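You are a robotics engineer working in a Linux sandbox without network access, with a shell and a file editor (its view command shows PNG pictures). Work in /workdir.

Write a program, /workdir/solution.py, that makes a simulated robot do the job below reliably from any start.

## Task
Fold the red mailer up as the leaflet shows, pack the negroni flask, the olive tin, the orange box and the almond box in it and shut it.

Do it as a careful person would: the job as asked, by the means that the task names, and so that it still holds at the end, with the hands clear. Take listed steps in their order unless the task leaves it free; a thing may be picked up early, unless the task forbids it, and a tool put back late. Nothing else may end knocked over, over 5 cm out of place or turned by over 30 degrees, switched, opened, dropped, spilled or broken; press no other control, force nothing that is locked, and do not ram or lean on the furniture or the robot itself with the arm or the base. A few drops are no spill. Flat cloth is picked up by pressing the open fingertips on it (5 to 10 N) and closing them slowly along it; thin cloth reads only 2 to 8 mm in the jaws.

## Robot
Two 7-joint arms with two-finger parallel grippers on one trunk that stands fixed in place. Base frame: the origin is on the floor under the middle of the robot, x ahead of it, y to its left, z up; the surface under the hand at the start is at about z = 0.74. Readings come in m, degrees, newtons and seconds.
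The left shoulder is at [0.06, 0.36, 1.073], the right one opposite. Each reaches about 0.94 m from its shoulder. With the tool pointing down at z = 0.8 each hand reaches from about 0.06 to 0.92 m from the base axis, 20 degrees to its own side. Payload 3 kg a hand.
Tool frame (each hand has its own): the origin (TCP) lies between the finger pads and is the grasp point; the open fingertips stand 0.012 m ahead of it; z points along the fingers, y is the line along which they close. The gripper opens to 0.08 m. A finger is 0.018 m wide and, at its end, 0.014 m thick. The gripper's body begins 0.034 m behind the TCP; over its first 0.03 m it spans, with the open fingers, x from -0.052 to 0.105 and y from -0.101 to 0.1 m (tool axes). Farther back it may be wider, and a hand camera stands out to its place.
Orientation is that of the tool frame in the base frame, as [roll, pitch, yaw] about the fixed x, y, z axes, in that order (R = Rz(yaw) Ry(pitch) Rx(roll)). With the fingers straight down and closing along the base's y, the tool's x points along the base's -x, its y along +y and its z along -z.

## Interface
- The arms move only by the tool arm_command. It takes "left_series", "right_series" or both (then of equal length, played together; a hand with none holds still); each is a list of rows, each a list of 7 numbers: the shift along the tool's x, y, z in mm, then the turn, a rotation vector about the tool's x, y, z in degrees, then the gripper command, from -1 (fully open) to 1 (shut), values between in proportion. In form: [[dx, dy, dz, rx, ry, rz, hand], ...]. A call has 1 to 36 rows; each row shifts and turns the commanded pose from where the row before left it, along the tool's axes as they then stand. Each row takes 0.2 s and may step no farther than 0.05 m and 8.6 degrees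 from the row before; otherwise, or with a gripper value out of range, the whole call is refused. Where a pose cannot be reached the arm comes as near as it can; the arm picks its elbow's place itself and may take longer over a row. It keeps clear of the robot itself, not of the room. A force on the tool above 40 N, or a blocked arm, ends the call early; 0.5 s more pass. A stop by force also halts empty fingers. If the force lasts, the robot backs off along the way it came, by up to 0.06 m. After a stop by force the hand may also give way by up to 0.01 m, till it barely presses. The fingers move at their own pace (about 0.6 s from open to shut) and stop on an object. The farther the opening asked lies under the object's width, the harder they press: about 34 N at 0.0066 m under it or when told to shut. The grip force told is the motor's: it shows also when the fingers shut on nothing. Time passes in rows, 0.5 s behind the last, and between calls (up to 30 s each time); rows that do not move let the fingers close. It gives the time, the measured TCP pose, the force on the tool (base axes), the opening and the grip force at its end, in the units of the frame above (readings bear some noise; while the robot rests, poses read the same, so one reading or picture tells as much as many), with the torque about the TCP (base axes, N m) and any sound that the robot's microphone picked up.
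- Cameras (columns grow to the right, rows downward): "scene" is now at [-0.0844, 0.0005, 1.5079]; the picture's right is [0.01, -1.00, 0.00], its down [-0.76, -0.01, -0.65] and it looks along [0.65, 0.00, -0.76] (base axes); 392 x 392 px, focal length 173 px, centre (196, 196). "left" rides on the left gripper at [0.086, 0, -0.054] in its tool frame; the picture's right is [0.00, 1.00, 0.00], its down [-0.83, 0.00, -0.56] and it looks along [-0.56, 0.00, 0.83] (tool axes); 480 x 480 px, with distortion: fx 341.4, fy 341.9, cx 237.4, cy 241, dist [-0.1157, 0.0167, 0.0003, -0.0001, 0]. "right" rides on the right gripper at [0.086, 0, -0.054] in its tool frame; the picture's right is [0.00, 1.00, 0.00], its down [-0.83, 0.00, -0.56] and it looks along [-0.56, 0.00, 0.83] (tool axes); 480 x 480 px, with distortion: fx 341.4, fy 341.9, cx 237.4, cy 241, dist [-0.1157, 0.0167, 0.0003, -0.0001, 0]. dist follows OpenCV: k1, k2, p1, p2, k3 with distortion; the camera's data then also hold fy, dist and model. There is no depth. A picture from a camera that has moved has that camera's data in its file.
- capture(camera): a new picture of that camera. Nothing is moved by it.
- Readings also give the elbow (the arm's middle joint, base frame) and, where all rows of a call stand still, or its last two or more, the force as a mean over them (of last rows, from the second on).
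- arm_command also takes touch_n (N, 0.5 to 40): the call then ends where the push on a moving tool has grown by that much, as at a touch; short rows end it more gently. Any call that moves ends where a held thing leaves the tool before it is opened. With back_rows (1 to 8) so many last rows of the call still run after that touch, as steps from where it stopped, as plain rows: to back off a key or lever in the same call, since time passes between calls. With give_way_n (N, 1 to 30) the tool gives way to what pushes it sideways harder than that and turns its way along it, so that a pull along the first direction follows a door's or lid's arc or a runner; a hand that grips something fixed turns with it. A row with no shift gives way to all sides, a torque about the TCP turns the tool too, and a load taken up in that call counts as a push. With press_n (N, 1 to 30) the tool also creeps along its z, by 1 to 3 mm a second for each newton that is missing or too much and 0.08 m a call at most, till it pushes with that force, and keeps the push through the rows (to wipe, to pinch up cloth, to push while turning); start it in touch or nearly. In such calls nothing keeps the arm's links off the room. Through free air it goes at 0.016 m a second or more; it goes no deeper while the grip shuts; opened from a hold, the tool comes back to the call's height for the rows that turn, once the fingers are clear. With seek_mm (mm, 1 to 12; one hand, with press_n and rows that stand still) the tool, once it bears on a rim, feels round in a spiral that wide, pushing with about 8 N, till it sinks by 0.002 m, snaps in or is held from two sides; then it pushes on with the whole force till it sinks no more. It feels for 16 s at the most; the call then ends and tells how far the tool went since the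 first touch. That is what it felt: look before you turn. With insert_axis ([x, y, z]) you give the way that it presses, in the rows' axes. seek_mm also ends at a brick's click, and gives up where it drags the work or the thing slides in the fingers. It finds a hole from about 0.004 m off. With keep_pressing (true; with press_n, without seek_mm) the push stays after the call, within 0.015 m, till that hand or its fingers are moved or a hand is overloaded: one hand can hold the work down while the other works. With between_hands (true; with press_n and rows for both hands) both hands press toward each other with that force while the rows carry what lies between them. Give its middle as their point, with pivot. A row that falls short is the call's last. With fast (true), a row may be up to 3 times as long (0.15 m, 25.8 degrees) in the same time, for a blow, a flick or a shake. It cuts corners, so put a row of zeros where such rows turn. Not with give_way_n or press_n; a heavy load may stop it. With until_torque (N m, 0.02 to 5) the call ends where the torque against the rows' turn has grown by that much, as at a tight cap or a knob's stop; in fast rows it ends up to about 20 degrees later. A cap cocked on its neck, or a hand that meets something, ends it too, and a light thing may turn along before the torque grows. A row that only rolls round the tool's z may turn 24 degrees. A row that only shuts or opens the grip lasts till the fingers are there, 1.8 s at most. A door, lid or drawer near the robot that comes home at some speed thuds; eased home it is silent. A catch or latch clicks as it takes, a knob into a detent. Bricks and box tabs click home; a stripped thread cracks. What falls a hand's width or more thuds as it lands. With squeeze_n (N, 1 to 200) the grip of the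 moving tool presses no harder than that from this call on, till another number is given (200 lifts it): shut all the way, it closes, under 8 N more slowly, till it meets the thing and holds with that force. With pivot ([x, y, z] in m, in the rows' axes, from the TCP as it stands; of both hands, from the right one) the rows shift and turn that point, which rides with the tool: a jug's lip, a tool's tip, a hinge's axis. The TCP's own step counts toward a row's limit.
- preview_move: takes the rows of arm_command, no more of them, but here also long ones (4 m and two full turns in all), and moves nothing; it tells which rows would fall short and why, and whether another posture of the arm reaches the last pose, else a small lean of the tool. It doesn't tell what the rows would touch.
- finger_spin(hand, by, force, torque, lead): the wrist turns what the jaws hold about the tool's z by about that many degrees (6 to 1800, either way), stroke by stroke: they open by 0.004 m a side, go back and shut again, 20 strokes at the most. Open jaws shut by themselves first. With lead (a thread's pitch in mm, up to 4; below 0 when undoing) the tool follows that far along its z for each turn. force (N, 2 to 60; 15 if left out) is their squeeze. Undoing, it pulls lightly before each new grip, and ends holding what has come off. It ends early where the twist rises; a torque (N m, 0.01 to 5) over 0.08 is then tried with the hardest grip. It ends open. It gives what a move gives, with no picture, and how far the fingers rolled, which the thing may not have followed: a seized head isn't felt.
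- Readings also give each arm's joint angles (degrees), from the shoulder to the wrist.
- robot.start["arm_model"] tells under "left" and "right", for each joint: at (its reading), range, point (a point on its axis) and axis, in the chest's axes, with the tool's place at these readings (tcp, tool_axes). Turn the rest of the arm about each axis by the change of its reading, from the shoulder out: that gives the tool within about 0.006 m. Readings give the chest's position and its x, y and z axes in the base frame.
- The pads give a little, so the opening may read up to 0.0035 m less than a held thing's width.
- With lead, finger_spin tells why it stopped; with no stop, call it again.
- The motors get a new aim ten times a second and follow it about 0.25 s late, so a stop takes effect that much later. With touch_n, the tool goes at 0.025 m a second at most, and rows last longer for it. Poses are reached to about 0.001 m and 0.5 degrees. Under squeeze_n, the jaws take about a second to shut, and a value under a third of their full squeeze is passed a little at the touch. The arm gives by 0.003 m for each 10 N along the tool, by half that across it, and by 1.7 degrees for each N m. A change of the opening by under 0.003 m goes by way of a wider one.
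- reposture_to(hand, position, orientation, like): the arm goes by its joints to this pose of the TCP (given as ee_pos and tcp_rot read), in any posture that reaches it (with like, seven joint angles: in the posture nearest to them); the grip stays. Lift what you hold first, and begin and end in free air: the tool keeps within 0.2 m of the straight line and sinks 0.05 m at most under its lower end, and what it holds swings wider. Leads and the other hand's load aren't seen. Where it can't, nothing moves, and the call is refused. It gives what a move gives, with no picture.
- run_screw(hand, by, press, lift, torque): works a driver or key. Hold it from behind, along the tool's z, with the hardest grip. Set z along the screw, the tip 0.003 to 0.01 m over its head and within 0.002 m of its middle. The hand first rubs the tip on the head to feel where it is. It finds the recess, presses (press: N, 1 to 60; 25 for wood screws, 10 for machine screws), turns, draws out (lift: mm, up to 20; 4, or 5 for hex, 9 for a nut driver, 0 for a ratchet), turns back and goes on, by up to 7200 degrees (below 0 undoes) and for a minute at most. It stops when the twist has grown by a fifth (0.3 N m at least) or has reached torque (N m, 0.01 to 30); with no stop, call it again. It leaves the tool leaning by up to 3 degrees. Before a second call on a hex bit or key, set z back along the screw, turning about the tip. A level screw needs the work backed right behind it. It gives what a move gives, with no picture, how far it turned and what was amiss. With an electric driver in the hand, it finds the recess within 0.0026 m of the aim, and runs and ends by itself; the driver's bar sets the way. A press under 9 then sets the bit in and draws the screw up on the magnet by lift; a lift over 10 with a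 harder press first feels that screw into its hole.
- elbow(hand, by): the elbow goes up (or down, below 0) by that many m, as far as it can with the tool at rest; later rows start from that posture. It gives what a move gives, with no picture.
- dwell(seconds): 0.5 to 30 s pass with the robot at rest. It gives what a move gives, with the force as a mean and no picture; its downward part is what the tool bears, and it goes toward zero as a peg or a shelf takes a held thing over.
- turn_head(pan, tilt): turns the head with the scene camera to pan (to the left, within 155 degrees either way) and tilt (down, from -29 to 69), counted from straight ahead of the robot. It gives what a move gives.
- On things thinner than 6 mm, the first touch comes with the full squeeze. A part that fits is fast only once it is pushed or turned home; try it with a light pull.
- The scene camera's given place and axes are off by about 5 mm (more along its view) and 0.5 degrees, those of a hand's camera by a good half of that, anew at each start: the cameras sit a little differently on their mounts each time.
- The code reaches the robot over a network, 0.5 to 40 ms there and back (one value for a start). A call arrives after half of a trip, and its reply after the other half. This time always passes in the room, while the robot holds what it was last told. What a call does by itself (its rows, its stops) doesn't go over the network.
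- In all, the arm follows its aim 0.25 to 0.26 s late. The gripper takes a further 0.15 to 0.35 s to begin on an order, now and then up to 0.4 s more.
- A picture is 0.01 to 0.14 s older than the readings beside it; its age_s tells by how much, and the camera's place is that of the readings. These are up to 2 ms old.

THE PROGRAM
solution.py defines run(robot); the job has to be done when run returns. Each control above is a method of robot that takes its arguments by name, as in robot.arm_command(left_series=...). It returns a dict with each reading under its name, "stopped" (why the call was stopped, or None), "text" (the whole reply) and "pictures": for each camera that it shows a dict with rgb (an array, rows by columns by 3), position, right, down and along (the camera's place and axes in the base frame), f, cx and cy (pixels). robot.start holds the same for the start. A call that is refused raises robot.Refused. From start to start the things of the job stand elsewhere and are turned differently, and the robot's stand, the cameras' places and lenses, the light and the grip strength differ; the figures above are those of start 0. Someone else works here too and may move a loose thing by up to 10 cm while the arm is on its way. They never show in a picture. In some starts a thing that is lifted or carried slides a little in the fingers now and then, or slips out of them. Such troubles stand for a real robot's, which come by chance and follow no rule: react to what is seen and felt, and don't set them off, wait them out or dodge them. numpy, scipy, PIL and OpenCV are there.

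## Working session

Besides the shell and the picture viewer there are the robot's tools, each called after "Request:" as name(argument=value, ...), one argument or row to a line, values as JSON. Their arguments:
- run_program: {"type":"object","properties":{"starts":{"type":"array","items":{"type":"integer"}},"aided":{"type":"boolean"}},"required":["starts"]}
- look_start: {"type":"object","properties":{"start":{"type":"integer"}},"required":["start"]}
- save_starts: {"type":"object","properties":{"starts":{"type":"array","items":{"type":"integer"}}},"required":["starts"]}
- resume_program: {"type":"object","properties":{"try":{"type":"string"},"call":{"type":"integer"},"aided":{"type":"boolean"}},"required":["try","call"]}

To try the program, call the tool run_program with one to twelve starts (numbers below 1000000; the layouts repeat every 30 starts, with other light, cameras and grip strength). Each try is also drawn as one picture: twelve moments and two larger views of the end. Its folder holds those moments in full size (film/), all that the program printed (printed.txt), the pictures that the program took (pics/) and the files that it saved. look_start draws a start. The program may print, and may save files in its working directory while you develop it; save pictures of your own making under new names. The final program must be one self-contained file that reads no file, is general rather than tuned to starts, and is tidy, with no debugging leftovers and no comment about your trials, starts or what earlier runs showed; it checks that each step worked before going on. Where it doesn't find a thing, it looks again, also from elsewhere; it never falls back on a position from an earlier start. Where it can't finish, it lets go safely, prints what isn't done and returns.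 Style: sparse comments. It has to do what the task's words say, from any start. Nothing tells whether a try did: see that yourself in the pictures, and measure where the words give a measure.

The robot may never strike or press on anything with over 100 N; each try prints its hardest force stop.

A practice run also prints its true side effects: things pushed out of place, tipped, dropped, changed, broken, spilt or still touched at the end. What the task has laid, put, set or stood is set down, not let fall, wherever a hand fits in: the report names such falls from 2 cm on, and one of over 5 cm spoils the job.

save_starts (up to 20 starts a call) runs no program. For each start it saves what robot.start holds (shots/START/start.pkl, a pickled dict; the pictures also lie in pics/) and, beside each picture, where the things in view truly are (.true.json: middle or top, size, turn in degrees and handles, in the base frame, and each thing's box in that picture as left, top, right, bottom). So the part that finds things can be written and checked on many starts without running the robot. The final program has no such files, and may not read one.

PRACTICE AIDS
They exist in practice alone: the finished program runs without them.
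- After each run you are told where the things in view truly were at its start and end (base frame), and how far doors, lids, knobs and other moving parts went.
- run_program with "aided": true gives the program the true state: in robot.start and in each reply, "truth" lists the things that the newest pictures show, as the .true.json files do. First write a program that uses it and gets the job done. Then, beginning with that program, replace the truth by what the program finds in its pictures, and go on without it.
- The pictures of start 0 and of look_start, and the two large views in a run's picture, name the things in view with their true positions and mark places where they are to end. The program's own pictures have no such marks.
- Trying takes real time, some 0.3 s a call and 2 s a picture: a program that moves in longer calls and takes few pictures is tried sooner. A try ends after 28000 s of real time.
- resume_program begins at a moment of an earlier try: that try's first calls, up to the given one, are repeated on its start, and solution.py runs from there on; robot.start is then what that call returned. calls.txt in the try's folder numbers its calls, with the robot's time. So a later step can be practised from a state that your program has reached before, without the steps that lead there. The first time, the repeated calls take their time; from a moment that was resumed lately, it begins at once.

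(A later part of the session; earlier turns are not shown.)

```bash
cd /workdir && cat src/e_job.py | head -420
```

```text
# ---------------------------------------------------------------- hand poses at the mailer
# m is 1 on the mailer's right side and -1 on its left.

def mirrored(m, azimuth):
    return azimuth if m > 0 else 180 - azimuth


def heading(azimuth):
    return np.array([cosd(azimuth), sind(azimuth), 0.0])


def behind_flap(crease, azimuth, angle, radius, lean):
    """The shut fingertips' corner on the outer face of a flap that opens toward azimuth."""
    out = heading(azimuth)
    corner = (np.array([*crease, 1.5]) + out * (radius * cosd(angle) + 1.5 * sind(angle))
              + UP * (radius * sind(angle) - 1.5 * cosd(angle)))
    return corner + 9 * (out * cosd(lean) - UP * sind(lean)), tool(azimuth, lean), 0


def under_tuck(angle, depth):
    """The tuck flap's edge rests that far up the side of the shut, slanting fingers."""
    y = 59 + 224 * cosd(angle) - depth * sind(55) + 9 * cosd(55)
    z = 224 * sind(angle) - depth * cosd(55) - 9 * sind(55)
    return at(-40, y, z, tool(90, 55), 0)


def from_side(m, x, y, z, lean, opening):
    """The hand reaches in from the side, camera uppermost, fingers closing along Y."""
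    return at(m * x, y, z, tool(mirrored(m, 180), lean, mirrored(m, 0)), opening)


def behind_side(m, angle, roll, radius, lean, azimuth):
    """A fingertip's edge on the inner wall, which is bent by roll against the outer wall."""
    top = (np.array([98.3, 1.5]) + 59.2 * heading(angle)[:2] + 3.25 * heading(angle + 90)[:2])
    point = top + radius * heading(angle + roll)[:2] + 4.7 * heading(angle + roll - 90)[:2]
    half = 9 * abs(cosd(azimuth)) + 14 * abs(sind(azimuth))
    x, z = point + half * np.sign(180 - lean - angle - roll) * heading(-lean)[:2]
    return at(m * x, -10, z, tool(mirrored(m, azimuth), lean, mirrored(m, 0)), 0)


def astride_side(m, x, z, lean, opening):
    """The fingers close along X, with the edge of the inner one at x, z."""
    return at(m * (x + opening / 2 * cosd(lean)), -5, z - opening / 2 * sind(lean),
              tool(270, lean, mirrored(m, 0)), opening)


def lid_flap_grip(angle, opening):
    """How far out along an upright lid's flap, and at what Y, the hand bends it to angle."""
    y = 57.5 - 38 * sind(angle) + 1.5 * cosd(angle) + opening / 2
    return 38 * cosd(angle) + 1.5 * sind(angle), y + np.interp(angle, [70, 95], [14, 3])


def astride_tuck(angle):
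    """One finger on the tuck flap and one above the lid, which is shut as far as angle."""
    flap = angle + np.interp(angle, [0, 30, 55, 66, 78], [92, 98, 110, 110, 104])
    radius = np.interp(angle, [0, 15, 60, 78], [28, 33, 33, 20])
    y = 59 - 114.3 * sind(angle) - radius * sind(flap) + 1.5 * cosd(flap)
    z = 62.1 + 114.3 * cosd(angle) + radius * cosd(flap) + 1.5 * sind(flap)
    return at(58, y + 25 * cosd(10), z + 25 * sind(10), rx(10) @ tool(180, 12), 50)


def turned(grip, about, rotation, shift=(0, 0, 0)):
    place, R = grip
    return np.array(about) + rotation @ (place - about) + shift, rotation @ R, None


# ---------------------------------------------------------------- the job

# x, y, z, azimuth and lean of the left hand; the right one mirrors it
SURVEY = [(520, 300, 365, 180, 22), (690, 310, 300, 180, 15), (600, 200, 260, 70, 5)]
SECOND_SURVEY = [(520, 440, 300, 200, 12), (720, 440, 270, 170, 10), (600, 170, 330, 150, 15)]
PACKING = [("negroni flask", -33, 0), ("orange box", 33, 0), ("olive tin", -35, 19), ("almond box", 35, 18)]
WORK_X = 610
CLEAR_Y = 400


class Job:
    def __init__(self, robot):
        self.robot, self.arms = robot, Arms(robot)
        self.white, self.mounts = {}, {hand: np.zeros(6) for hand in HANDS}
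        self.edge = self.span = self.mailer = None
        self.folds, self.things = {}, {}

    def steps(self):
        return [
            ("find the mailer and the things", self.survey),
            ("clear room for folding", self.clear_room),
            ("bring the blank to the table's edge", self.bring_to_edge),
            ("fold the front wall", self.fold_front),
            ("fold the back wall", self.fold_back),
            ("fold the right side", lambda: self.fold_side("right")),
            ("fold the left side", lambda: self.fold_side("left")),
            ("pack the four things", self.pack),
            ("fold the lid's tuck flap and wings", self.fold_lid_flaps),
            ("shut the lid", self.shut),
        ]

    # -------- looking

    def look(self, *hands):
        views = []
        for hand in hands or HANDS:
            picture = self.robot.capture(camera=hand)["pictures"][hand]
            view = View(hand, picture, self.arms.opening(hand), self.white.get(hand))
            self.white[hand], view.mount = view.white, self.mounts[hand]
            views.append(view)
        return views

    def look_over_table(self, stations):
        self.arms.frame = ROOM
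        views = []
        for x, y, z, azimuth, lean in stations:
            self.arms.move(left=[at(x, y, z, tool(azimuth, -lean), 0)],
                           right=[at(x, -y, z, tool(-azimuth, -lean), 0)], step=48)
            views += self.look()
        return views

    def find_blank(self, views, calibrate=False):
        pose, _, quality = fit_mailer(views, search_blank(views), {})
        if calibrate:
            pose, _, quality = fit_mailer(views, pose, {}, calibrate=True, reaches=(9, 6, 4, 3))
        if quality < 0.6:
            return False
        self.mailer = pose
        self.mounts.update({view.hand: view.mount for view in views})
        return True

    def locate(self, views, *loose):
        """Measures the mailer's pose and the loose folds, and takes it as the arms' frame."""
        best = (0,)
        for ring, turns in ((0, [0]), (22, [0]), (50, [-10, 10]), (90, [-10, 10])):
            for way, turn in itertools.product(range(0, 360, 45 if ring else 360), turns):
                guess = np.add(self.mailer, ring * heading(way) + turn * UP)
                pose, folds, quality = fit_mailer(views, guess, self.folds, loose)
                best = max(best, (quality, pose, folds), key=lambda fit: fit[0])
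            if best[0] > 0.6:
                break
        if best[0] < 0.45:
            raise Failed("the mailer doesn't look as it should")
        _, self.mailer, self.folds = best
        self.arms.frame = self.mailer

    def note_things(self, views, names):
        hidden = mailer_solids(self.mailer, self.folds)
        found = {name: find_thing(views, name, hidden) for name in names}
        self.things.update({name: pose for name, pose in found.items() if pose is not None})
        return [name for name in names if found[name] is None]

    def search_things(self, names):
        for station in SURVEY + SECOND_SURVEY:
            names = self.note_things(self.look_over_table([station]), names)
            if not names:
                return
        raise Failed("can't find the " + " or the ".join(names))

    def survey(self):
        views = []
        for stations in (SURVEY, SECOND_SURVEY):
            views += self.look_over_table(stations)
            table = find_table(views[:2] + views[6:8])
            if table and self.find_blank(views, calibrate=True):
                self.edge, self.span = table
                missing = self.note_things(views, THINGS)
                return missing and self.search_things(missing)
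        raise Failed("can't find the blank or the table's edge")

    # -------- handling the four things

    def rise(self, hand, z):
        self.arms.shift(hand, 0, 0, max(0, z - self.arms.aim(hand)[0][2]))

    def pull_closer(self, hand, name, outward, distance):
        arms, place = self.arms, np.array([*self.things[name][:2], THINGS[name][2] + 9 * sind(28)])
        R = tool(np.degrees(np.arctan2(-outward[1], -outward[0])), 28)
        arms.go(hand, at(*(place - 50 * outward + 70 * UP), R, 0), at(*(place + 15 * UP)))
        arms.go(hand, at(*(place - 6 * UP)), step=3, touch_n=3)
        arms.bear_down(hand, 5, 3)
        arms.shift(hand, *(-distance * outward), step=10)
        arms.shift(hand, 0, 0, 70)
        self.things[name] = self.things[name] - distance * outward

    def pick(self, name):
        """Returns the hand that now holds the thing, a little above the table."""
        arms = self.arms
        for _ in range(7):
            arms.frame = ROOM
            x, y, yaw = self.things[name]
            hand = "left" if y > 0 else "right"
            outward = np.array([x - 60, y + 360 * SIDE[hand], 0])
            reach = np.linalg.norm(outward)
            self.rise(hand, 100)
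            if reach > 785:
                self.pull_closer(hand, name, outward / reach, reach - 740)
                continue
            middle = 180 + 25 * SIDE[hand]
            arms.go(hand, at(x, y, 115, tool(wrap(yaw - middle, 90) + middle, 4), 72), step=48)
            if self.note_things(self.look(hand), [name]):
                self.search_things([name])
                continue
            if np.hypot(*(self.things[name][:2] - [x, y])) > 30:
                continue
            x, y, yaw = self.things[name]
            azimuth = lean_and_azimuth(hand, arms.aim(hand)[1])[2]
            arms.go(hand, at(x, y, 34, tool(azimuth + wrap(yaw - azimuth, 90), 4)))
            if arms.go(hand, at(x, y, 9), step=5, touch_n=5):
                arms.go(hand, jaws(0), squeeze_n=200)
                arms.go(hand, *PAUSE)
                if self.holds(hand, name) and arms.go(hand, at(x, y, 36), step=14, carrying=True):
                    if self.holds(hand, name):
                        return hand
            arms.go(hand, jaws(76), *PAUSE)
        raise Failed(f"can't get hold of the {name}")

    def holds(self, hand, name):
        return -5 < self.arms.opening(hand) - THINGS[name][1] < 3

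    def set_down(self, hand, z, opening):
        """Lowers what the hand holds till it bears, near height z, and lets go."""
        arms = self.arms
        x, y, _ = arms.aim(hand)[0]
        arms.go(hand, at(x, y, z), step=4, touch_n=3, carrying=True)
        arms.go(hand, jaws(opening), *PAUSE, *PAUSE)

    def in_the_way(self, name):
        ys = to_room(self.things[name], thing_corners(name))[:, 1]
        return ys.max() > -CLEAR_Y and ys.min() < CLEAR_Y

    def free_place(self, name):
        left = self.things[name][1] > 0
        y = min(455, self.span[1] - 35) if left else max(-455, self.span[0] + 35)
        taken = [to_room(pose, thing_corners(other)) for other, pose in self.things.items()
                 if other != name] + mailer_solids(self.mailer, self.folds)
        hulls = [cv2.convexHull(np.float32(solid[:, :2])) for solid in taken]
        near = to_room(self.edge, (0, y, 0))[0]
        for x in sorted(np.arange(near + 75, 790, 10), key=lambda x: abs(x - 540)):
            if all(cv2.pointPolygonTest(hull, (x + dx, y), True) < -62 for hull in hulls for dx in (-15, 15)):
                return x, y
        raise Failed(f"there is no room to put the {name} aside")

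    def put_aside(self, name):
        arms = self.arms
        hand = self.pick(name)
        x, y = self.free_place(name)
        if arms.go(hand, at(x, y, 36, tool(180, 4)), step=30, carrying=True) and self.holds(hand, name):
            self.set_down(hand, 8, 70)
            self.things[name] = np.array([x, y, 0])
        else:
            self.things[name] = np.array([*arms.aim(hand)[0][:2], 0])
            arms.go(hand, jaws(76), *PAUSE)
        self.rise(hand, 115)
        if self.note_things(self.look(hand), [name]):
            self.search_things([name])

    def clear_room(self):
        for _ in range(10):
            blocking = [name for name in THINGS if self.in_the_way(name)]
            if not blocking:
                return
            self.put_aside(max(blocking, key=lambda name: abs(self.things[name][1])))
        raise Failed("things keep lying in the way")

    # -------- the flat blank

    def look_at_blank(self, calibrate=False):
        arms = self.arms
        arms.frame = ROOM
        x, y, _ = to_room(self.mailer, (0, 55, 0))
        x, y = np.clip(x, 430, 640), np.clip(y, -110, 110)
        views = []
        for azimuth in (165, 15, 90) if calibrate else (90,):
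            arms.move(left=[at(x + 50 * cosd(azimuth), y + 165, 215, tool(azimuth), 0)],
                      right=[at(x + 50 * cosd(azimuth), y - 165, 215, tool(-azimuth), 0)], step=48)
            views += self.look()
        if not (self.find_blank(views, calibrate) or self.find_blank(self.look_over_table(SURVEY))):
            raise Failed("can't find the blank")

    def slide(self, via, goal, turn):
        """Both hands press on the blank, take its middle over via to goal and turn it meanwhile."""
        arms = self.arms
        start = to_room(self.mailer, (0, 55, 0))

        def both(middle, share, z):
            stations = {}
            for hand, m in SIDE.items():
                azimuth = -90 * m + turn * (share - 0.5)
                place = middle + 80 * heading(azimuth) + z * UP
                stations[hand] = [(place, tool(azimuth, 12, azimuth - 35 * m), 0)]
            return stations

        def along(a, b, shares):
            stations = [both(a + (b - a) * t, shares[0] + t * (shares[1] - shares[0]), 4.5)
                        for t in arc(0, 1, 8 / max(np.linalg.norm(b - a), 1.4 * abs(turn) * np.ptp(shares), 8))]
            return {hand: [station[hand][0] for station in stations] for hand in HANDS}

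        arms.move(**both(start, 0, 60))
        arms.move(**both(start, 0, 12))
        arms.move(**both(start, 0, 4.5), step=2)
        arms.move(**along(start, via, (0, 0)))
        arms.move(**along(via, goal, (0, 1)))
        arms.move(**both(goal, 1, 40), step=12)
        yaw = self.mailer[2] + turn
        self.mailer = np.array([*to_room((*goal[:2], yaw), (0, -55, 0))[:2], yaw])

    def bring_to_edge(self):
        yaw = self.edge[2] + 180
        hub, goal = to_room(self.edge, (150, -25, 0)), to_room(self.edge, (50, -25, 0))
        calibrated = False
        for _ in range(8):
            middle = to_room(self.mailer, (0, 55, 0))
            central = np.linalg.norm(middle - hub) < 110
            self.look_at_blank(calibrate=central and not calibrated)
            calibrated |= central
            middle, turn = to_room(self.mailer, (0, 55, 0)), wrap(yaw - self.mailer[2])
            depth, across, _ = to_local(self.edge, middle - goal + to_room(self.edge, (0, 0, 0)))
            if abs(turn) < 3 and abs(depth) < 5 and abs(across) < 20:
                return
            via = middle if np.linalg.norm(middle - hub) < 45 or abs(turn) < 25 else hub
            if abs(turn) < 25:
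                self.slide(via, goal, turn)
            else:
                self.slide(via, hub, np.clip(turn, -80, 80))
        raise Failed("the blank won't slide into place")

    # -------- front and back wall

    def hold_flat(self, hand, x, y, azimuth, lean, opening, force):
        arms, z = self.arms, CARD + 9 * sind(lean)
        arms.go(hand, at(x, y, z + 25, tool(azimuth, lean), opening), at(x, y, z + 6))
        arms.go(hand, at(x, y, z + 0.5), step=2.5)
        arms.go(hand, at(x, y, z - force / 4), step=1.6)
        arms.bear_down(hand, force, 3)

    def ease_off(self, hand, lift=25):
        place = self.arms.place(hand)
        self.arms.go(hand, at(*(place + 4 * UP)), step=4)
        self.arms.go(hand, at(*(place + lift * UP)))

    def fold_front(self):
        """The wall's end stands out over the table's edge, where a finger gets under it."""
        arms = self.arms
        arms.frame = self.mailer
        x = to_local(self.edge, to_room(self.mailer, (0, -105, 0)))[0] + 23

        def push(angle, radius=50):
            return behind_flap((x, -59), 270, angle, radius, np.interp(angle, [60, 120], [18, 22]))

        arms.move(left=[at(x, -140, 60, tool(270, 18), 0)], right=[at(-10, 40, 60, tool(90, 33), 80)])
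        self.hold_flat("right", -12, 15, 90, 33, 80, 18)
        arms.go("left", at(x, -138, 0), push(-18, 68), push(-18, 56), step=15)
        arms.go("left", *[push(a, np.interp(a, [-18, 40], [56, 50])) for a in arc(-18, 120, 7)])
        arms.go("left", *map(push, arc(120, 151, 4)))
        arms.wait(2)
        arms.go("left", *map(push, arc(151, 70, 9)))
        self.ease_off("right")
        arms.move(left=[at(x, -110, 100, None, 36)], right=[at(-40, 100, 90, None, 0), at(-60, 200, 190, tool(90))])
        arms.reposture("left", at(-25, -62, 130, tool(180)))
        self.folds["front"] = 82
        self.locate(self.look(), "front")
        if self.folds["front"] < 65:
            raise Failed("the front wall doesn't stay up")

    def pinch_front(self, hand, x, z, lean):
        arms, R = self.arms, tool(mirrored(SIDE[hand], 0), lean)
        y = -59 - z / np.tan(np.radians(min(self.folds["front"], 90)))
        place = np.array([x, y, z])
        arms.go(hand, (place - 55 * R[:, 2], R, 40), *PAUSE)
        arms.go(hand, at(x, y, z), step=20)
        arms.go(hand, at(x, -59, z, None, 12))
        arms.go(hand, jaws(0), squeeze_n=200)
        arms.go(hand, *PAUSE)
        self.folds["front"] = 90

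    def unpinch(self, hand):
        arms = self.arms
        arms.go(hand, jaws(55))
        place, R = arms.aim(hand)
        arms.go(hand, at(*(place - [0, 8, 0])), at(*(place - [0, 8, 0] - 60 * R[:, 2])))

    def carry(self, hand, goal):
        """Slides the pinched mailer to the goal pose."""
        arms, grip = self.arms, self.arms.aim(hand)
        shift, turn = to_local(self.mailer, (*goal[:2], 0)), wrap(goal[2] - self.mailer[2])
        n = int(1.4 * max(abs(turn) / 5, np.linalg.norm(shift) / 25)) + 3
        shares = (1 - np.cos(np.linspace(0, np.pi, n + 1)[1:])) / 2
        arms.shift(hand, 0, 0, 2)
        kept = arms.go(hand, *[turned(grip, (0, 0, 0), rz(turn * t), shift * t + 2 * UP) for t in shares],
                       carrying=True)
        place, R = arms.aims[hand][:2]
        yaw = np.degrees(np.arctan2(*(R @ grip[1].T)[1::-1, 0]))
        arms.frame = self.mailer = np.array([*(place - rz(yaw) @ grip[0])[:2], yaw])
        arms.shift(hand, 0, 0, -2)
        return kept

    def fold_back(self):
        """Tilting the blank lifts the lid's far edge, so that the other hand gets under it."""
        arms = self.arms
        self.pinch_front("left", -25, 27, 0)
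        arms.go("right", at(-60, 240, 160, tool(90), 0))
        self.carry("left", (max(to_room(self.edge, (60, 120, 0))[0], 425), 120, 180))
        grip, under = arms.aim("left"), under_tuck(18, 16)

        def tilted(angle, y, z):
            return turned(grip, (0, -59, 0), rx(angle), (0, y, z))

        def push(angle, y=54, last=(52, 18)):
            return behind_flap((-40, y), 90, angle, np.interp(angle, [35, 70, 100, 125], [215, 185, 100, last[0]]),
                               np.interp(angle, [80, 140], [55, last[1]]))

        def crease(angle):
            return push(angle, 51, (54, 12))

        arms.move(left=[tilted(0, 0, 30), tilted(43, -8, 115)],
                  right=[at(*(under[0] + [0, 45, 40]), *under[1:]), at(*(under[0] + [0, 45, 0]))])
        arms.wait(0.7)
        arms.go("right", under)
        arms.go("left", tilted(36, -10, 75), tilted(15, -8, 40), tilted(0, -1, 1), step=20, turn=4)
        self.unpinch("left")
        arms.go("left", at(-151, -22, 90, tool(180, 32), 30))
        self.hold_flat("left", -151, -22, 180, 32, 30, 20)
        arms.go("right", *[under_tuck(a, np.interp(a, [18, 35], [16, 12])) for a in arc(18, 35, 4)])
```

```bash
cd /workdir && cat src/e_job.py | tail -n +421
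```

```text
        arms.go("right", *map(push, arc(35, 125, 5)))
        arms.go("right", *map(crease, arc(125, 142, 4)))
        arms.go("right", *PAUSE * 10, press_n=28)
        arms.go("right", *map(crease, arc(150, 70, 7)))
        self.ease_off("left")
        arms.move(left=[at(-175, -40, 110), at(-110, -62, 150, tool(180), 40)],
                  right=[at(-40, 200, 290, tool(90, -12))])
        self.folds.update({"front": 81, "back": 82, "left back ear": -15, "right back ear": -15})
        self.locate(self.look(), "front", "back")
        if self.folds["back"] < 65:
            raise Failed("the back wall doesn't stay up")

    # -------- the side walls

    def viewpoint(self, hand):
        m = SIDE[hand]
        return at(m * 135, -65, 215, tool(mirrored(m, -20), 4), 0)

    def take_hold(self, hand):
        """That hand pinches the front wall and bears down, with the mailer at the work place."""
        arms, other = self.arms, OTHER[hand]
        if hand == "left":
            self.pinch_front(hand, -65, 27, 20)
            arms.go(other, at(0, 420, 240))
            x = np.clip(WORK_X, self.edge[0] + 120, self.edge[0] + 285)
            self.carry(hand, (x, 0, -90))
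        else:
            arms.move(right=[at(100, -50, 100, tool(0, 20), 40)])
            self.pinch_front(hand, 60, 30, 20)
        arms.shift(hand, 0, 0, -4, step=2)
        arms.go(other, at(SIDE[other] * 260, -120, 215, tool(mirrored(SIDE[other], -50))), self.viewpoint(other))
        self.locate(self.look(other), "back")

    def fold_ears(self, hand):
        arms, m = self.arms, SIDE[hand]

        def reach(x, y, opening):
            return from_side(m, x, y, 27, 61, opening)

        arms.go(hand, from_side(m, 230, 0, 90, 61, 80))
        for end, astride, y, x in ((-1, -42, -4, 108), (1, 50, 12, 114)):
            arms.go(hand, reach(175, astride, 80), reach(140, astride, 80), step=30)
            arms.go(hand, reach(138, y + 24 * end, 70), reach(132, y + 10 * end, 44), reach(122, y, 26),
                    reach(x, y, 26), *PAUSE, step=8)
            arms.go(hand, reach(165, y, 30))
        arms.go(hand, reach(165, 4, 70), *PAUSE, reach(134, 4, 70))
        arms.go(hand, reach(122, 3, 56), reach(108, 2, 40), reach(90, 2, 40), step=6)
        arms.go(hand, reach(70, 2, 54), *PAUSE, *PAUSE, step=5)
        arms.go(hand, reach(165, 0, 40))

    def raise_side(self, hand):
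        """The holding hand tips the mailer, so that this one gets under the side flap."""
        arms, m, other = self.arms, SIDE[hand], OTHER[hand]
        place, R = arms.aim(other)
        grip = place + 4 * UP, R

        def front_at(angle, z):
            return turned(grip, (0, -59, 1.5), rx(90 - angle), z * UP)

        def push(angle):
            return behind_side(m, angle, 0, 40, np.interp(angle, [60, 90], [52, 40]),
                               np.interp(angle, [35, 75], [180, 270]))

        tipped = turned(grip, (place[0], -59, 0), ry(-5 * m) @ rx(8), 20 * UP)
        arms.move(**{hand: [from_side(m, 250, 0, 30, 52, 0), from_side(m, 245, 0, 14, 52, 0)],
                     other: [front_at(90, 0), tipped]}, step=20, turn=4)
        arms.go(hand, from_side(m, 205, 0, 14, 52, 0), step=20)
        arms.go(other, front_at(84, 0), front_at(84, -4), step=8, turn=3)
        arms.go(hand, *map(push, arc(8, 60, 6)))
        arms.go(other, front_at(90, -4), turn=2)
        arms.go(hand, *map(push, arc(60, 90, 6)))

    def roll_inner_wall(self, hand):
        arms, m, other = self.arms, SIDE[hand], OTHER[hand]

        def nip(*pose):
            return astride_side(m, *pose)

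        def at_wing(x, y, z):
            return from_side(-m, x, y, z, 58, 0)

        arms.go(hand, *[behind_side(m, 90, a, 45, 40 - a / 4, 270) for a in arc(0, 30, 6)])
        arms.go(hand, nip(92, 88, 28, 0), nip(86, 88, 25, 54), *PAUSE, step=5)
        arms.go(hand, nip(68, 78, 20, 54), nip(54, 64, 18, 54), nip(53, 52, 10, 50), step=6)

        # The other hand sets the back wall upright, so that the inner wall clears its ear.
        arms.shift(other, 0, 0, 4, step=4)
        arms.go(other, jaws(40), *PAUSE)
        place, R = arms.aim(other)
        arms.go(other, at(*(place - 60 * R[:, 2])), at(-220 * m, -50, 130, tool(270, 30, mirrored(m, 180)), 0),
                at_wing(190, 60, 125), at_wing(175, 135, 125), at_wing(122, 135, 125))
        arms.go(other, at_wing(122, 100, 128), at_wing(122, 73, 128), step=9)
        arms.go(hand, nip(58, 39, 5, 44), nip(68, 29, 0, 33), nip(77, 25, 0, 24), step=4)
        seated = self.seat_tabs(hand)
        arms.go(hand, at(95 * m, -5, 22), step=4)
        arms.go(hand, jaws(40), *PAUSE, squeeze_n=200)
        arms.go(hand, at(95 * m, -5, 85))
        arms.go(other, at_wing(122, 110, 128), at_wing(200, 110, 128), step=15)
        return seated

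    def seat_tabs(self, hand):
        """Squeezes the double wall and presses it down till its tabs click into the base."""
        arms, x = self.arms, 95 * SIDE[hand]
        for _ in range(3):
            for way, squeeze in (([at(x, -5, 22, None, 0), *PAUSE * 3], 200), (PAUSE * 2, 5),
                                 ([at(x, -5, 6), *PAUSE], 5), ([jaws(12), *PAUSE, at(x, -5, 5), *PAUSE], 5)):
                arms.go(hand, *way, step=2, squeeze_n=squeeze)
                if arms.clicked():
                    return True
            arms.go(hand, at(x, -5, 22), step=4)
        return False

    def fold_side(self, hand):
        self.take_hold(OTHER[hand])
        self.fold_ears(hand)
        self.raise_side(hand)
        if not self.roll_inner_wall(hand):
            raise Failed("the tabs don't click into their slots")
        self.folds.update({f"{hand} {name}": 90 for name in ("front ear", "back ear", "outer", "top", "inner")})
        self.folds.update(front=88, back=87)
        self.look_at_box("front", "back")

    def look_at_box(self, *loose):
        arms = self.arms
        arms.frame = self.mailer
        for hand in HANDS:
            if arms.aim(hand)[0][1] > 0:
                arms.go(hand, at(SIDE[hand] * 220, -20, 160))
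        arms.move(**{hand: [self.viewpoint(hand)] for hand in HANDS})
        self.locate(self.look(), *loose)

    # -------- packing

    def pack_one(self, name, x, below):
        arms = self.arms
        hand = self.pick(name)
        m = SIDE[hand]
        arms.frame = self.mailer
        side = min(230, m * arms.aim(hand)[0][0])
        if (arms.go(hand, at(m * side, -10, 36, tool(270, 4)), at(m * 140, 0, 82), step=30, carrying=True)
                and arms.go(hand, at(x, 4, 82), step=25, carrying=True)
                and arms.go(hand, at(x, 4, 72), *PAUSE, carrying=True) and self.holds(hand, name)):
            self.set_down(hand, max(17, CARD + below + 7), THINGS[name][1] + 4)
            arms.go(hand, at(x, 0, 90), step=20)
            arms.go(hand, at(m * 250, -40, 115))
            return True
        self.rise(hand, 100)
        return False

    def pack(self):
        for hand, m in SIDE.items():
            self.arms.go(hand, at(m * 260, -40, 170, tool(270)))
        for name, x, below in PACKING:
            for _ in range(4):
                if self.pack_one(name, x, below):
                    break
                self.search_things([name])
            else:
                raise Failed(f"the {name} keeps slipping")
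            del self.things[name]
        self.look_at_box("back")

    # -------- the lid

    def fold_tuck(self):
        """Leaves the flap springy: pressing on the front wall, it is what keeps the lid shut."""
        arms = self.arms

        def at_wing(x, opening, z=130):
            return from_side(-1, x, 57.5, z, 75, opening)

        def bend(angle, above=0):
            out, y = lid_flap_grip(angle, 52)
            return at(-66, y, 173 + out + above, tool(0), 52)

        arms.go("left", at(-220, -20, 160), at_wing(220, 40))
        arms.move(left=[at_wing(110, 40)], right=[at(150, 0, 255, tool(0), 52), bend(-20, 45), bend(-20)])
        arms.go("left", at_wing(110, 12), jaws(0), *PAUSE, at_wing(110, 0, 126.5))
        arms.go("right", *map(bend, arc(-20, 112, 6.5)))
        arms.go("right", *map(bend, arc(112, 40, 12)), bend(40, 45), at(200, -20, 250))
        arms.go("left", at_wing(110, 40), *PAUSE, at_wing(220, 40))
        self.folds["tuck"] = 55

    def fold_wing(self, hand):
        """The other hand holds the mailer down by its contents meanwhile."""
        arms, m, other = self.arms, SIDE[hand], OTHER[hand]

        def reach(x, y, opening=54):
            return from_side(m, x, y, 116, 70, opening)

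        def bend(angle):
            out, y = lid_flap_grip(angle, 54)
            return reach(90 + out, y)

        arms.move(**{other: [at(-200 * m, -70, 150, tool(270, 25), 0), at(-34 * m, -45, 110), at(-34 * m, -15, 56)],
                     hand: [at(220 * m, -20, 160), reach(220, 30), reach(190, 112)]})
        arms.go(other, at(-34 * m, -15, 38), step=3, touch_n=4)
        arms.bear_down(other, 14, 5)
        arms.go(hand, bend(-20))
        arms.go(hand, *map(bend, arc(-20, 95, 7)))
        arms.go(hand, reach(56, 56), step=5)
        arms.go(hand, reach(56, 56, 30), *PAUSE, jaws(0), *PAUSE, *PAUSE)
        doubled = arms.opening(hand) > 4.5
        arms.go(hand, reach(56, 56, 70), *PAUSE, reach(130, 56, 70), reach(220, 30, 70))
        self.ease_off(other, 12)
        arms.go(other, at(-34 * m, -45, 110), at(-200 * m, -70, 150))
        if not doubled:
            raise Failed(f"the lid's {hand} wing didn't fold")
        self.folds[hand + " wing"] = 93

    def fold_lid_flaps(self):
        self.fold_tuck()
        self.look_at_box("back")
        self.fold_wing("right")
        self.fold_wing("left")
        self.look_at_box("back")

    def shut(self):
        arms = self.arms
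        above = astride_tuck(0)[0]
        arms.move(left=[at(-160, -30, 235, *astride_tuck(0)[1:]), at(*(above + 55 * UP))],
                  right=[at(220, -20, 160), from_side(1, 220, 30, 90, 65, 0), from_side(1, 170, 90, 50, 65, 0),
                         from_side(1, 85, 90, 45, 65, 0)])
        arms.move(left=[at(*(above + 45 * UP))], right=[at(85, 77, 45)], step=6)
        arms.go("left", astride_tuck(0), step=5)
        arms.go("left", *map(astride_tuck, arc(0, 78, 2.5)))
        arms.go("left", jaws(80), *PAUSE)
        arms.shift("left", 0, 0, -12, step=2)
        arms.bear_down("left", 14, 16)
        home = arms.place("left")[2] < 56.5
        self.ease_off("left", 75)
        arms.go("right", at(85, 90, 45), at(220, 90, 60))
        arms.go("left", at(-135, -65, 150))
        self.folds.update(back=90, lid=90, tuck=90)
        self.look_at_box("lid")
        if not home or self.folds["lid"] < 85:
            raise Failed("the lid doesn't stay shut")

    def let_go(self):
        arms = self.arms
        arms.frame = ROOM
        for hand in HANDS:
            try:
                arms.renew_aim(hand)
                if any(self.holds(hand, name) for name in self.things) and arms.aims[hand][2] == 0:
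                    self.set_down(hand, 8, arms.opening(hand) + 8)
                arms.go(hand, jaws(min(80, arms.opening(hand) + 20)), *PAUSE)
                place, R = arms.aim(hand)
                arms.go(hand, at(*(place - 90 * R[:, 2])), step=5, touch_n=10)
            except (Failed, self.robot.Refused) as error:
                print(f"The {hand} hand could not back off: {error}")


def run(robot):
    job = Job(robot)
    steps = job.steps()
    for i, (_, step) in enumerate(steps):
        try:
            step()
        except (Failed, robot.Refused) as error:
            job.let_go()
            print(f"Stopped: {error}. Not done: {'; '.join(name for name, _ in steps[i:])}.")
            return
    print("The mailer is folded, packed and shut.")
```

```bash
cd /workdir && dev/b 4
```

```text
(no output)
```

Request:
run_program(
  starts=[11],
  aided=true,
)

```text
start 11: the program ran to its end; ended at 112 s after 83 calls; force stops 1, the hardest at 40 N; side effects: none; picture: runs/068_start11/film.png
truly, at the start (base frame, m): red mailer middle [0.482, -0.016, 0.741], turned -97.0 degrees; negroni flask middle [0.531, 0.361, 0.749], turned -60.0 degrees; red mailer inside top [0.486, -0.017, 0.743], turned -97.0 degrees; olive tin middle [0.663, 0.245, 0.749], turned -61.0 degrees; orange box middle [0.517, -0.364, 0.749], turned -146.0 degrees; almond box middle [0.693, -0.383, 0.75], turned -96.0 degrees; red mailer right back ear middle [0.554, -0.147, 0.741], turned to 0.0 degrees (shut 90.0, open 0.0); red mailer right lid wing middle [0.645, -0.145, 0.741], turned to 0.0 degrees (shut 90.0, open 0.0); red mailer left inner wall middle [0.505, 0.175, 0.741], turned to 0.0 degrees (shut 90.0, open 0.0); red mailer left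 wall top middle [0.501, 0.143, 0.741], turned to 0.0 degrees (shut 90.0, open 0.0); red mailer right inner wall middle [0.459, -0.208, 0.741], turned to 0.0 degrees (shut 90.0, open 0.0); red mailer right wall top middle [0.463, -0.176, 0.741], turned to 0.0 degrees (shut 90.0, open 0.0); red mailer left back ear middle [0.583, 0.093, 0.741], turned to 0.0 degrees (shut 90.0, open 0.0); red mailer right outer wall middle [0.467, -0.144, 0.741], turned to -0.0 degrees (shut 90.0, open 0.0); red mailer left outer wall middle [0.497, 0.111, 0.741], turned to -0.0 degrees (shut 90.0, open 0.0); red mailer left lid wing middle [0.67, 0.07, 0.741], turned to 0.0 degrees (shut 90.0, open 0.0)
truly, at the end (base frame, m): red mailer middle [0.412, -0.02, 0.742], turned -106.0 degrees; negroni flask middle [0.535, 0.457, 0.749], turned 1.0 degrees; red mailer inside top [0.416, -0.021, 0.743], turned -106.0 degrees; olive tin middle [0.667, 0.454, 0.749], turned 1.0 degrees; orange box middle [0.44, -0.455, 0.749], turned -179.0 degrees; almond box middle [0.552, -0.455, 0.75], turned -180.0 degrees; red mailer left outer wall middle [0.448, 0.103, 0.742], turned to 0.0 degrees (shut 90.0, open 0.0); red mailer right back ear middle [0.462, -0.161, 0.742], turned to 0.8 degrees (shut 90.0, open 0.0); red mailer right lid wing middle [0.551, -0.174, 0.742], turned to 0.4 degrees (shut 90.0, open 0.0); red mailer left wall top middle [0.457, 0.135, 0.742], turned to -0.0 degrees (shut 90.0, open 0.0); red mailer back wall middle [0.497, -0.045, 0.742], turned to -0.0 degrees (shut 90.0, open 0.0); red mailer left front ear middle [0.362, 0.121, 0.742], turned to 0.0 degrees (shut 90.0, open 0.0); red mailer left back ear middle [0.529, 0.072, 0.742], turned to 0.8 degrees (shut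 90.0, open 0.0); red mailer lid middle [0.58, -0.069, 0.742], turned to 0.0 degrees (shut 90.0, open 0.0); red mailer left inner wall middle [0.466, 0.166, 0.742], turned to -0.0 degrees (shut 90.0, open 0.0); red mailer front wall middle [0.327, 0.005, 0.742], turned to 0.2 degrees (shut 90.0, open 0.0)
truly, parts that move: red mailer right back ear turns from 90 (shut) to 0 (open) degrees: 0 at the start, 0 to 0.9 on the way, 0.8 at the end; red mailer right lid wing turns from 90 (shut) to 0 (open) degrees: 0 at the start, 0 to 0.4 on the way, 0.4 at the end; red mailer left inner wall turns from 90 (shut) to 0 (open) degrees: 0 at the start, 0 to 0 on the way, -0 at the end; red mailer left wall top turns from 90 (shut) to 0 (open) degrees: 0 at the start, 0 to 0 on the way, -0 at the end; red mailer right inner wall turns from 90 (shut) to 0 (open) degrees: 0 at the start, 0 to 0 on the way, 0 at the end; red mailer right wall top turns from 90 (shut) to 0 (open) degrees: 0 at the start, -0.1 to 0 on the way, -0.1 at the end; red mailer left back ear turns from 90 (shut) to 0 (open) degrees: 0 at the start, 0 to 0.8 on the way, 0.8 at the end; red mailer right outer wall turns from 90 (shut) to 0 (open) degrees: -0 at the start, -0 to 0.1 on the way, 0.1 at the end
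FAILED bring the blank to the table's edge stopped in row 6 (left hand): the force on the tool passed its limit at 40 N (the readings are from after the stop); the commanded pose is now the measured one
```

```bash
cd /workdir && dev/tr 068; ls runs/068*/ runs/068*/pics
```

```text
# runs/068_start11
== STEP 0 find the mailer and the things call 0 real 0s robot 0s
1 look_over_table:682 L[520 300 365]F[0 0 0]w0 R[520 -301 363]F[0 -1 0]w0 box[482 -16 0]-97t0 
4 look_over_table:682 L[691 312 303]F[-1 0 1]w0 R[690 -307 301]F[0 0 0]w0 box[482 -16 0]-97t0 
7 look_over_table:682 L[601 199 260]F[0 0 -1]w0 R[600 -202 260]F[0 -1 0]w0 box[482 -16 0]-97t0 
 FIT 9 q=0.69 err[0.4 -0.3]+0.1 {} 
 FIT 9 q=0.98 err[-0.5 -0.8]-0.2 {} [-0.4 2.2 -2.8 -0.1 0. -0.3 0.3 1.3 1. 0.4 0.1 0. ]
 FIND 9 negroni flask [531. 359. 301.] true [531. 361. 9.] -60.0 t0
 FIND 9 olive tin [662. 244. 119.] true [663. 245. 9.] -61.0 t0
 FIND 9 orange box [518. -363. 34.] true [517. -364. 9.] -146.0 t0
 FIND 9 almond box [694. -382. 84.] true [693. -383. 10.] -96.0 t0
== STEP 1 clear room for folding call 9 real 18s robot 7s
10 rise:739<pick:760 R[600 -203 260]F[0 1 0]w0 box[482 -16 0]-97t0 
11 pick:765 R[692 -383 117]F[1 0 1]w72 box[482 -16 0]-97t0 
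 FIND 12 almond box [693. -383. 84.] true [693. -383. 10.] -96.0 t0
13 pick:773 R[696 -382 33]F[0 0 0]w72 box[482 -16 0]-97t0 
14 pick:774 R[692 -383 8]F[0 0 0]w72 box[482 -16 0]-97t0 
15 pick:775 R[692 -383 8]F[0 0 0]w43 box[482 -16 0]-97t0 
16 pick:776 R[692 -383 8]F[0 0 0]w43 box[482 -16 0]-97t0 
17 pick:777 R[693 -384 36]F[0 0 0]w43 box[482 -16 0]-97t0 
18 put_aside:813 R[552 -455 36]F[0 0 -1]w43 box[482 -16 0]-97t0 
19 set_down:790<put_aside:814 R[552 -455 8]F[0 0 0]w43 box[482 -16 0]-97t0 
20 set_down:791<put_aside:814 R[552 -455 8]F[1 1 1]w70 box[482 -16 0]-97t0 
21 rise:739<put_aside:819 R[550 -456 113]F[-1 0 -1]w70 box[482 -16 0]-97t0 
 FIND 22 almond box [552. -455. 1.] true [552. -455. 10.] -180.0 t0
23 rise:739<pick:760 R[550 -456 114]F[0 0 0]w70 box[482 -16 0]-97t0 
24 pick:765 R[520 -363 116]F[-1 0 0]w72 box[482 -16 0]-97t0 
 FIND 25 orange box [517. -364. 34.] true [517. -364. 9.] -146.0 t0
26 pick:773 R[516 -364 34]F[0 0 0]w72 box[482 -16 0]-97t0 
27 pick:774 R[517 -363 9]F[0 0 -1]w72 box[482 -16 0]-97t0 
28 pick:775 R[517 -363 9]F[1 1 0]w44 box[482 -16 0]-97t0 
29 pick:776 R[517 -363 9]F[0 0 0]w44 box[482 -16 0]-97t0 
30 pick:777 R[516 -363 36]F[1 -1 0]w44 box[482 -16 0]-97t0 
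31 put_aside:813 R[441 -456 37]F[0 0 0]w44 box[482 -16 0]-97t0 
32 set_down:790<put_aside:814 R[441 -455 9]F[1 0 0]w44 box[482 -16 0]-97t0 
33 set_down:791<put_aside:814 R[441 -455 9]F[-1 0 0]w71 box[482 -16 0]-97t0 
34 rise:739<put_aside:819 R[441 -456 116]F[0 -1 0]w71 box[482 -16 0]-97t0 
 FIND 35 orange box [441. -456. 1.] true [440. -455. 9.] -179.0 t0
36 rise:739<pick:760 L[601 200 260]F[0 0 -1]w0 box[482 -16 0]-97t0 
37 pick:765 L[530 360 115]F[0 0 0]w72 box[482 -16 0]-97t0 
 FIND 38 negroni flask [532. 359. 299.] true [531. 361. 9.] -60.0 t0
39 pick:773 L[533 357 33]F[0 -1 0]w72 box[482 -16 0]-97t0 
40 pick:774 L[531 360 10]F[0 0 0]w72 box[482 -16 0]-97t0 
41 pick:775 L[531 360 10]F[0 0 0]w44 box[482 -16 0]-97t0 
42 pick:776 L[531 360 10]F[0 0 0]w44 box[482 -16 0]-97t0 
43 pick:777 L[533 358 34]F[0 -1 -1]w44 box[482 -16 0]-97t0 
44 put_aside:813 L[536 455 38]F[0 0 0]w44 box[482 -16 0]-97t0 
45 set_down:790<put_aside:814 L[536 456 11]F[0 -1 1]w44 box[482 -16 0]-97t0 
46 set_down:791<put_aside:814 L[536 457 11]F[0 0 2]w69 box[482 -16 0]-97t0 
47 rise:739<put_aside:819 L[536 457 115]F[0 0 0]w69 box[482 -16 0]-97t0 
 FIND 48 negroni flask [537. 456. 2.] true [535. 457. 9.] 1.0 t0
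49 rise:739<pick:760 L[536 457 116]F[0 0 0]w69 box[482 -16 0]-97t0 
50 pick:765 L[661 244 115]F[0 -1 0]w72 box[482 -16 0]-97t0 
 FIND 51 olive tin [663. 245. 118.] true [663. 245. 9.] -61.0 t0
52 pick:773 L[665 245 34]F[-1 0 0]w72 box[482 -16 0]-97t0 
53 pick:774 L[663 245 9]F[0 1 0]w72 box[482 -16 0]-97t0 
54 pick:775 L[662 245 9]F[0 0 0]w46 box[482 -16 0]-97t0 
55 pick:776 L[662 245 9]F[0 1 0]w46 box[482 -16 0]-97t0 
56 pick:777 L[661 246 36]F[1 0 -1]w46 box[482 -16 0]-97t0 
57 put_aside:813 L[667 456 35]F[0 0 -1]w45 box[482 -16 0]-97t0 
58 set_down:790<put_aside:814 L[667 455 10]F[0 0 0]w45 box[482 -16 0]-97t0 
59 set_down:791<put_aside:814 L[667 455 10]F[0 1 0]w70 box[482 -16 0]-97t0 
60 rise:739<put_aside:819 L[666 454 114]F[1 0 -2]w70 box[482 -16 0]-97t0 
 FIND 61 olive tin [666. 455. 2.] true [667. 454. 9.] 1.0 t0
== STEP 2 bring the blank to the table's edge call 62 real 102s robot 80s
63 look_at_blank:840 L[488 141 216]F[0 0 0]w0 R[488 -189 216]F[-1 0 0]w0 box[482 -16 0]-97t0 
66 look_at_blank:840 L[586 143 213]F[0 0 -1]w0 R[586 -186 216]F[1 1 0]w0 box[482 -16 0]-97t0 
69 look_at_blank:840 L[538 142 215]F[0 0 0]w0 R[538 -189 214]F[0 1 0]w0 box[482 -16 0]-97t0 
 FIT 71 q=0.97 err[-0.5 -0.6]-0.2 {} 
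 FIT 71 q=0.98 err[-0.5 -0.9]-0.2 {} [-0. 1.2 -2.1 0.1 0. -0.2 0.3 0. 1.6 0.6 0.1 0. ]
72 slide:864 L[484 40 59]F[1 0 1]w0 R[588 -83 61]F[-1 0 1]w0 box[482 -16 0]-97t0 
73 slide:865 L[487 38 13]F[1 -1 0]w0 R[588 -85 13]F[0 0 0]w0 box[482 -16 0]-97t0 
74 slide:866 L[486 37 6]F[2 0 2]w0 R[589 -84 5]F[-3 0 3]w0 box[482 -17 0]-97t0 
75 slide:867 L[427 34 6]F[0 0 3]w0 R[532 -87 6]F[3 0 4]w0 box[436 -18 0]-98t0 
76 slide:868 L[452 49 7]F[1 1 2]w14 R[506 -102 6]F[0 -1 2]w0 box[423 -15 0]-107t0 STOP stopped in row 6 (left hand): the force on the tool passed its limit at 40 N (the readings
== FAILED stopped in row 6 (left hand): the force on the tool passed its limit at 40 N (the readings are from after the stop); the commanded pose is now the measured one
80 let_go:1236 L[453 49 8]F[2 0 3]w34 box[417 -19 0]-105t0 
81 let_go:1238 L[437 61 95]F[0 -1 0]w34 box[417 -19 1]-105t0 
82 let_go:1236 R[507 -102 7]F[0 1 3]w20 box[412 -20 1]-106t0 
83 let_go:1238 R[501 -120 94]F[0 1 1]w20 box[412 -20 1]-106t0 
runs/068_start11/:
calls.txt
film
film.png
fits.pkl
joints.txt
pics
printed.txt
solution.py
state.pkl
trace.txt

runs/068_start11/pics:
000_left.json
000_left.png
000_right.json
000_right.png
000_scene.json
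000_scene.png
002_left.json
002_left.png
003_right.json
003_right.png
005_left.json
005_left.png
006_right.json
006_right.png
009_left.json
009_left.png
010_right.json
010_right.png
014_right.json
014_right.png
026_right.json
026_right.png
030_right.json
030_right.png
042_right.json
042_right.png
046_left.json
046_left.png
058_left.json
058_left.png
062_left.json
062_left.png
074_left.json
074_left.png
075_scene.json
075_scene.png
077_left.json
077_left.png
078_right.json
078_right.png
081_left.json
081_left.png
082_right.json
082_right.png
084_left.json
084_left.png
085_right.json
085_right.png
093_scene.json
093_scene.png
094_left.json
094_left.png
095_right.json
095_right.png
```

View /workdir/runs/068_start11/film.png

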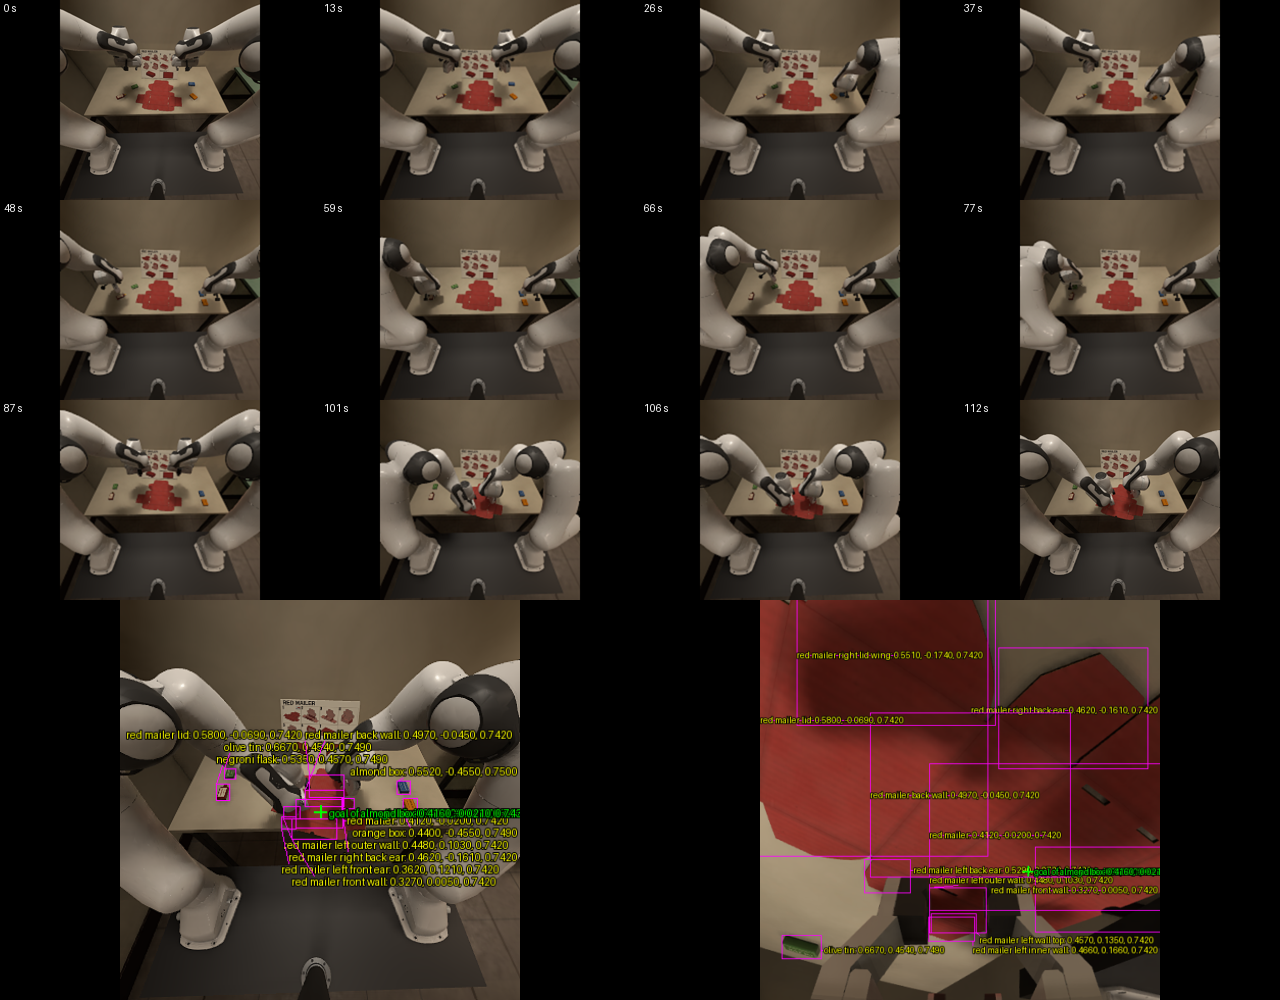

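```bash
cd /workdir && tail -12 runs/068*/joints.txt; sed -n 86,100p runs/068*/calls.txt | cut -c1-400; grep -n "def slide" -A45 dev/lib1.py | head -90
```

```text
63 82s [ 32  -3  -5 139  -1  44  12] [ 29  -6  -8 142  -1  44   7]
66 87s [  26   11   -4  121    1   48 -143] [  24    8   -6  124    1   47 -148]
69 89s [ 31   4  -6 130   1  46 -66] [ 27   1  -7 134   0  44 -70]
72 94s [ 50  23 -12 138  -2   8  -8] [  23   31    3  119   21   28 -123]
73 95s [ 48  31 -10 135  -2   3  -9] [  22   37    4  118   22   23 -124]
74 97s [ 48  32 -10 135  -1   2  -8] [  22   38    5  117   22   22 -125]
75 99s [ 57  29 -13 142   0  -2  -4] [  22   33    8  128   26   16 -126]
76 101s [ 37  29  -1 141 -13  -2 -23] [  24   30    8  135   35    7 -112]
80 102s [ 37  29  -1 141 -12  -2 -23] [  24   30    8  135   35    7 -112]
81 106s [ 31  12   6 149  -9   8 -26] [  24   30    8  135   35    7 -112]
82 108s [ 31  12   6 149  -9   8 -26] [  24   30    8  135   35    7 -112]
83 112s [ 31  12   6 149  -9   8 -26] [  27   14    2  142   28   17 -105]
```

```bash
cd /workdir && python3 -c "
from PIL import Image
a=[Image.open('runs/068_start11/pics/'+n).convert('RGB').resize((480,480)) for n in ('093_scene.png','094_left.png','095_right.png')]
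m=Image.new('RGB',(1440,480))
for i,x in enumerate(a): m.paste(x,(480*i,0))
m.save('dev/v.png')"
```

```text
(no output)
```

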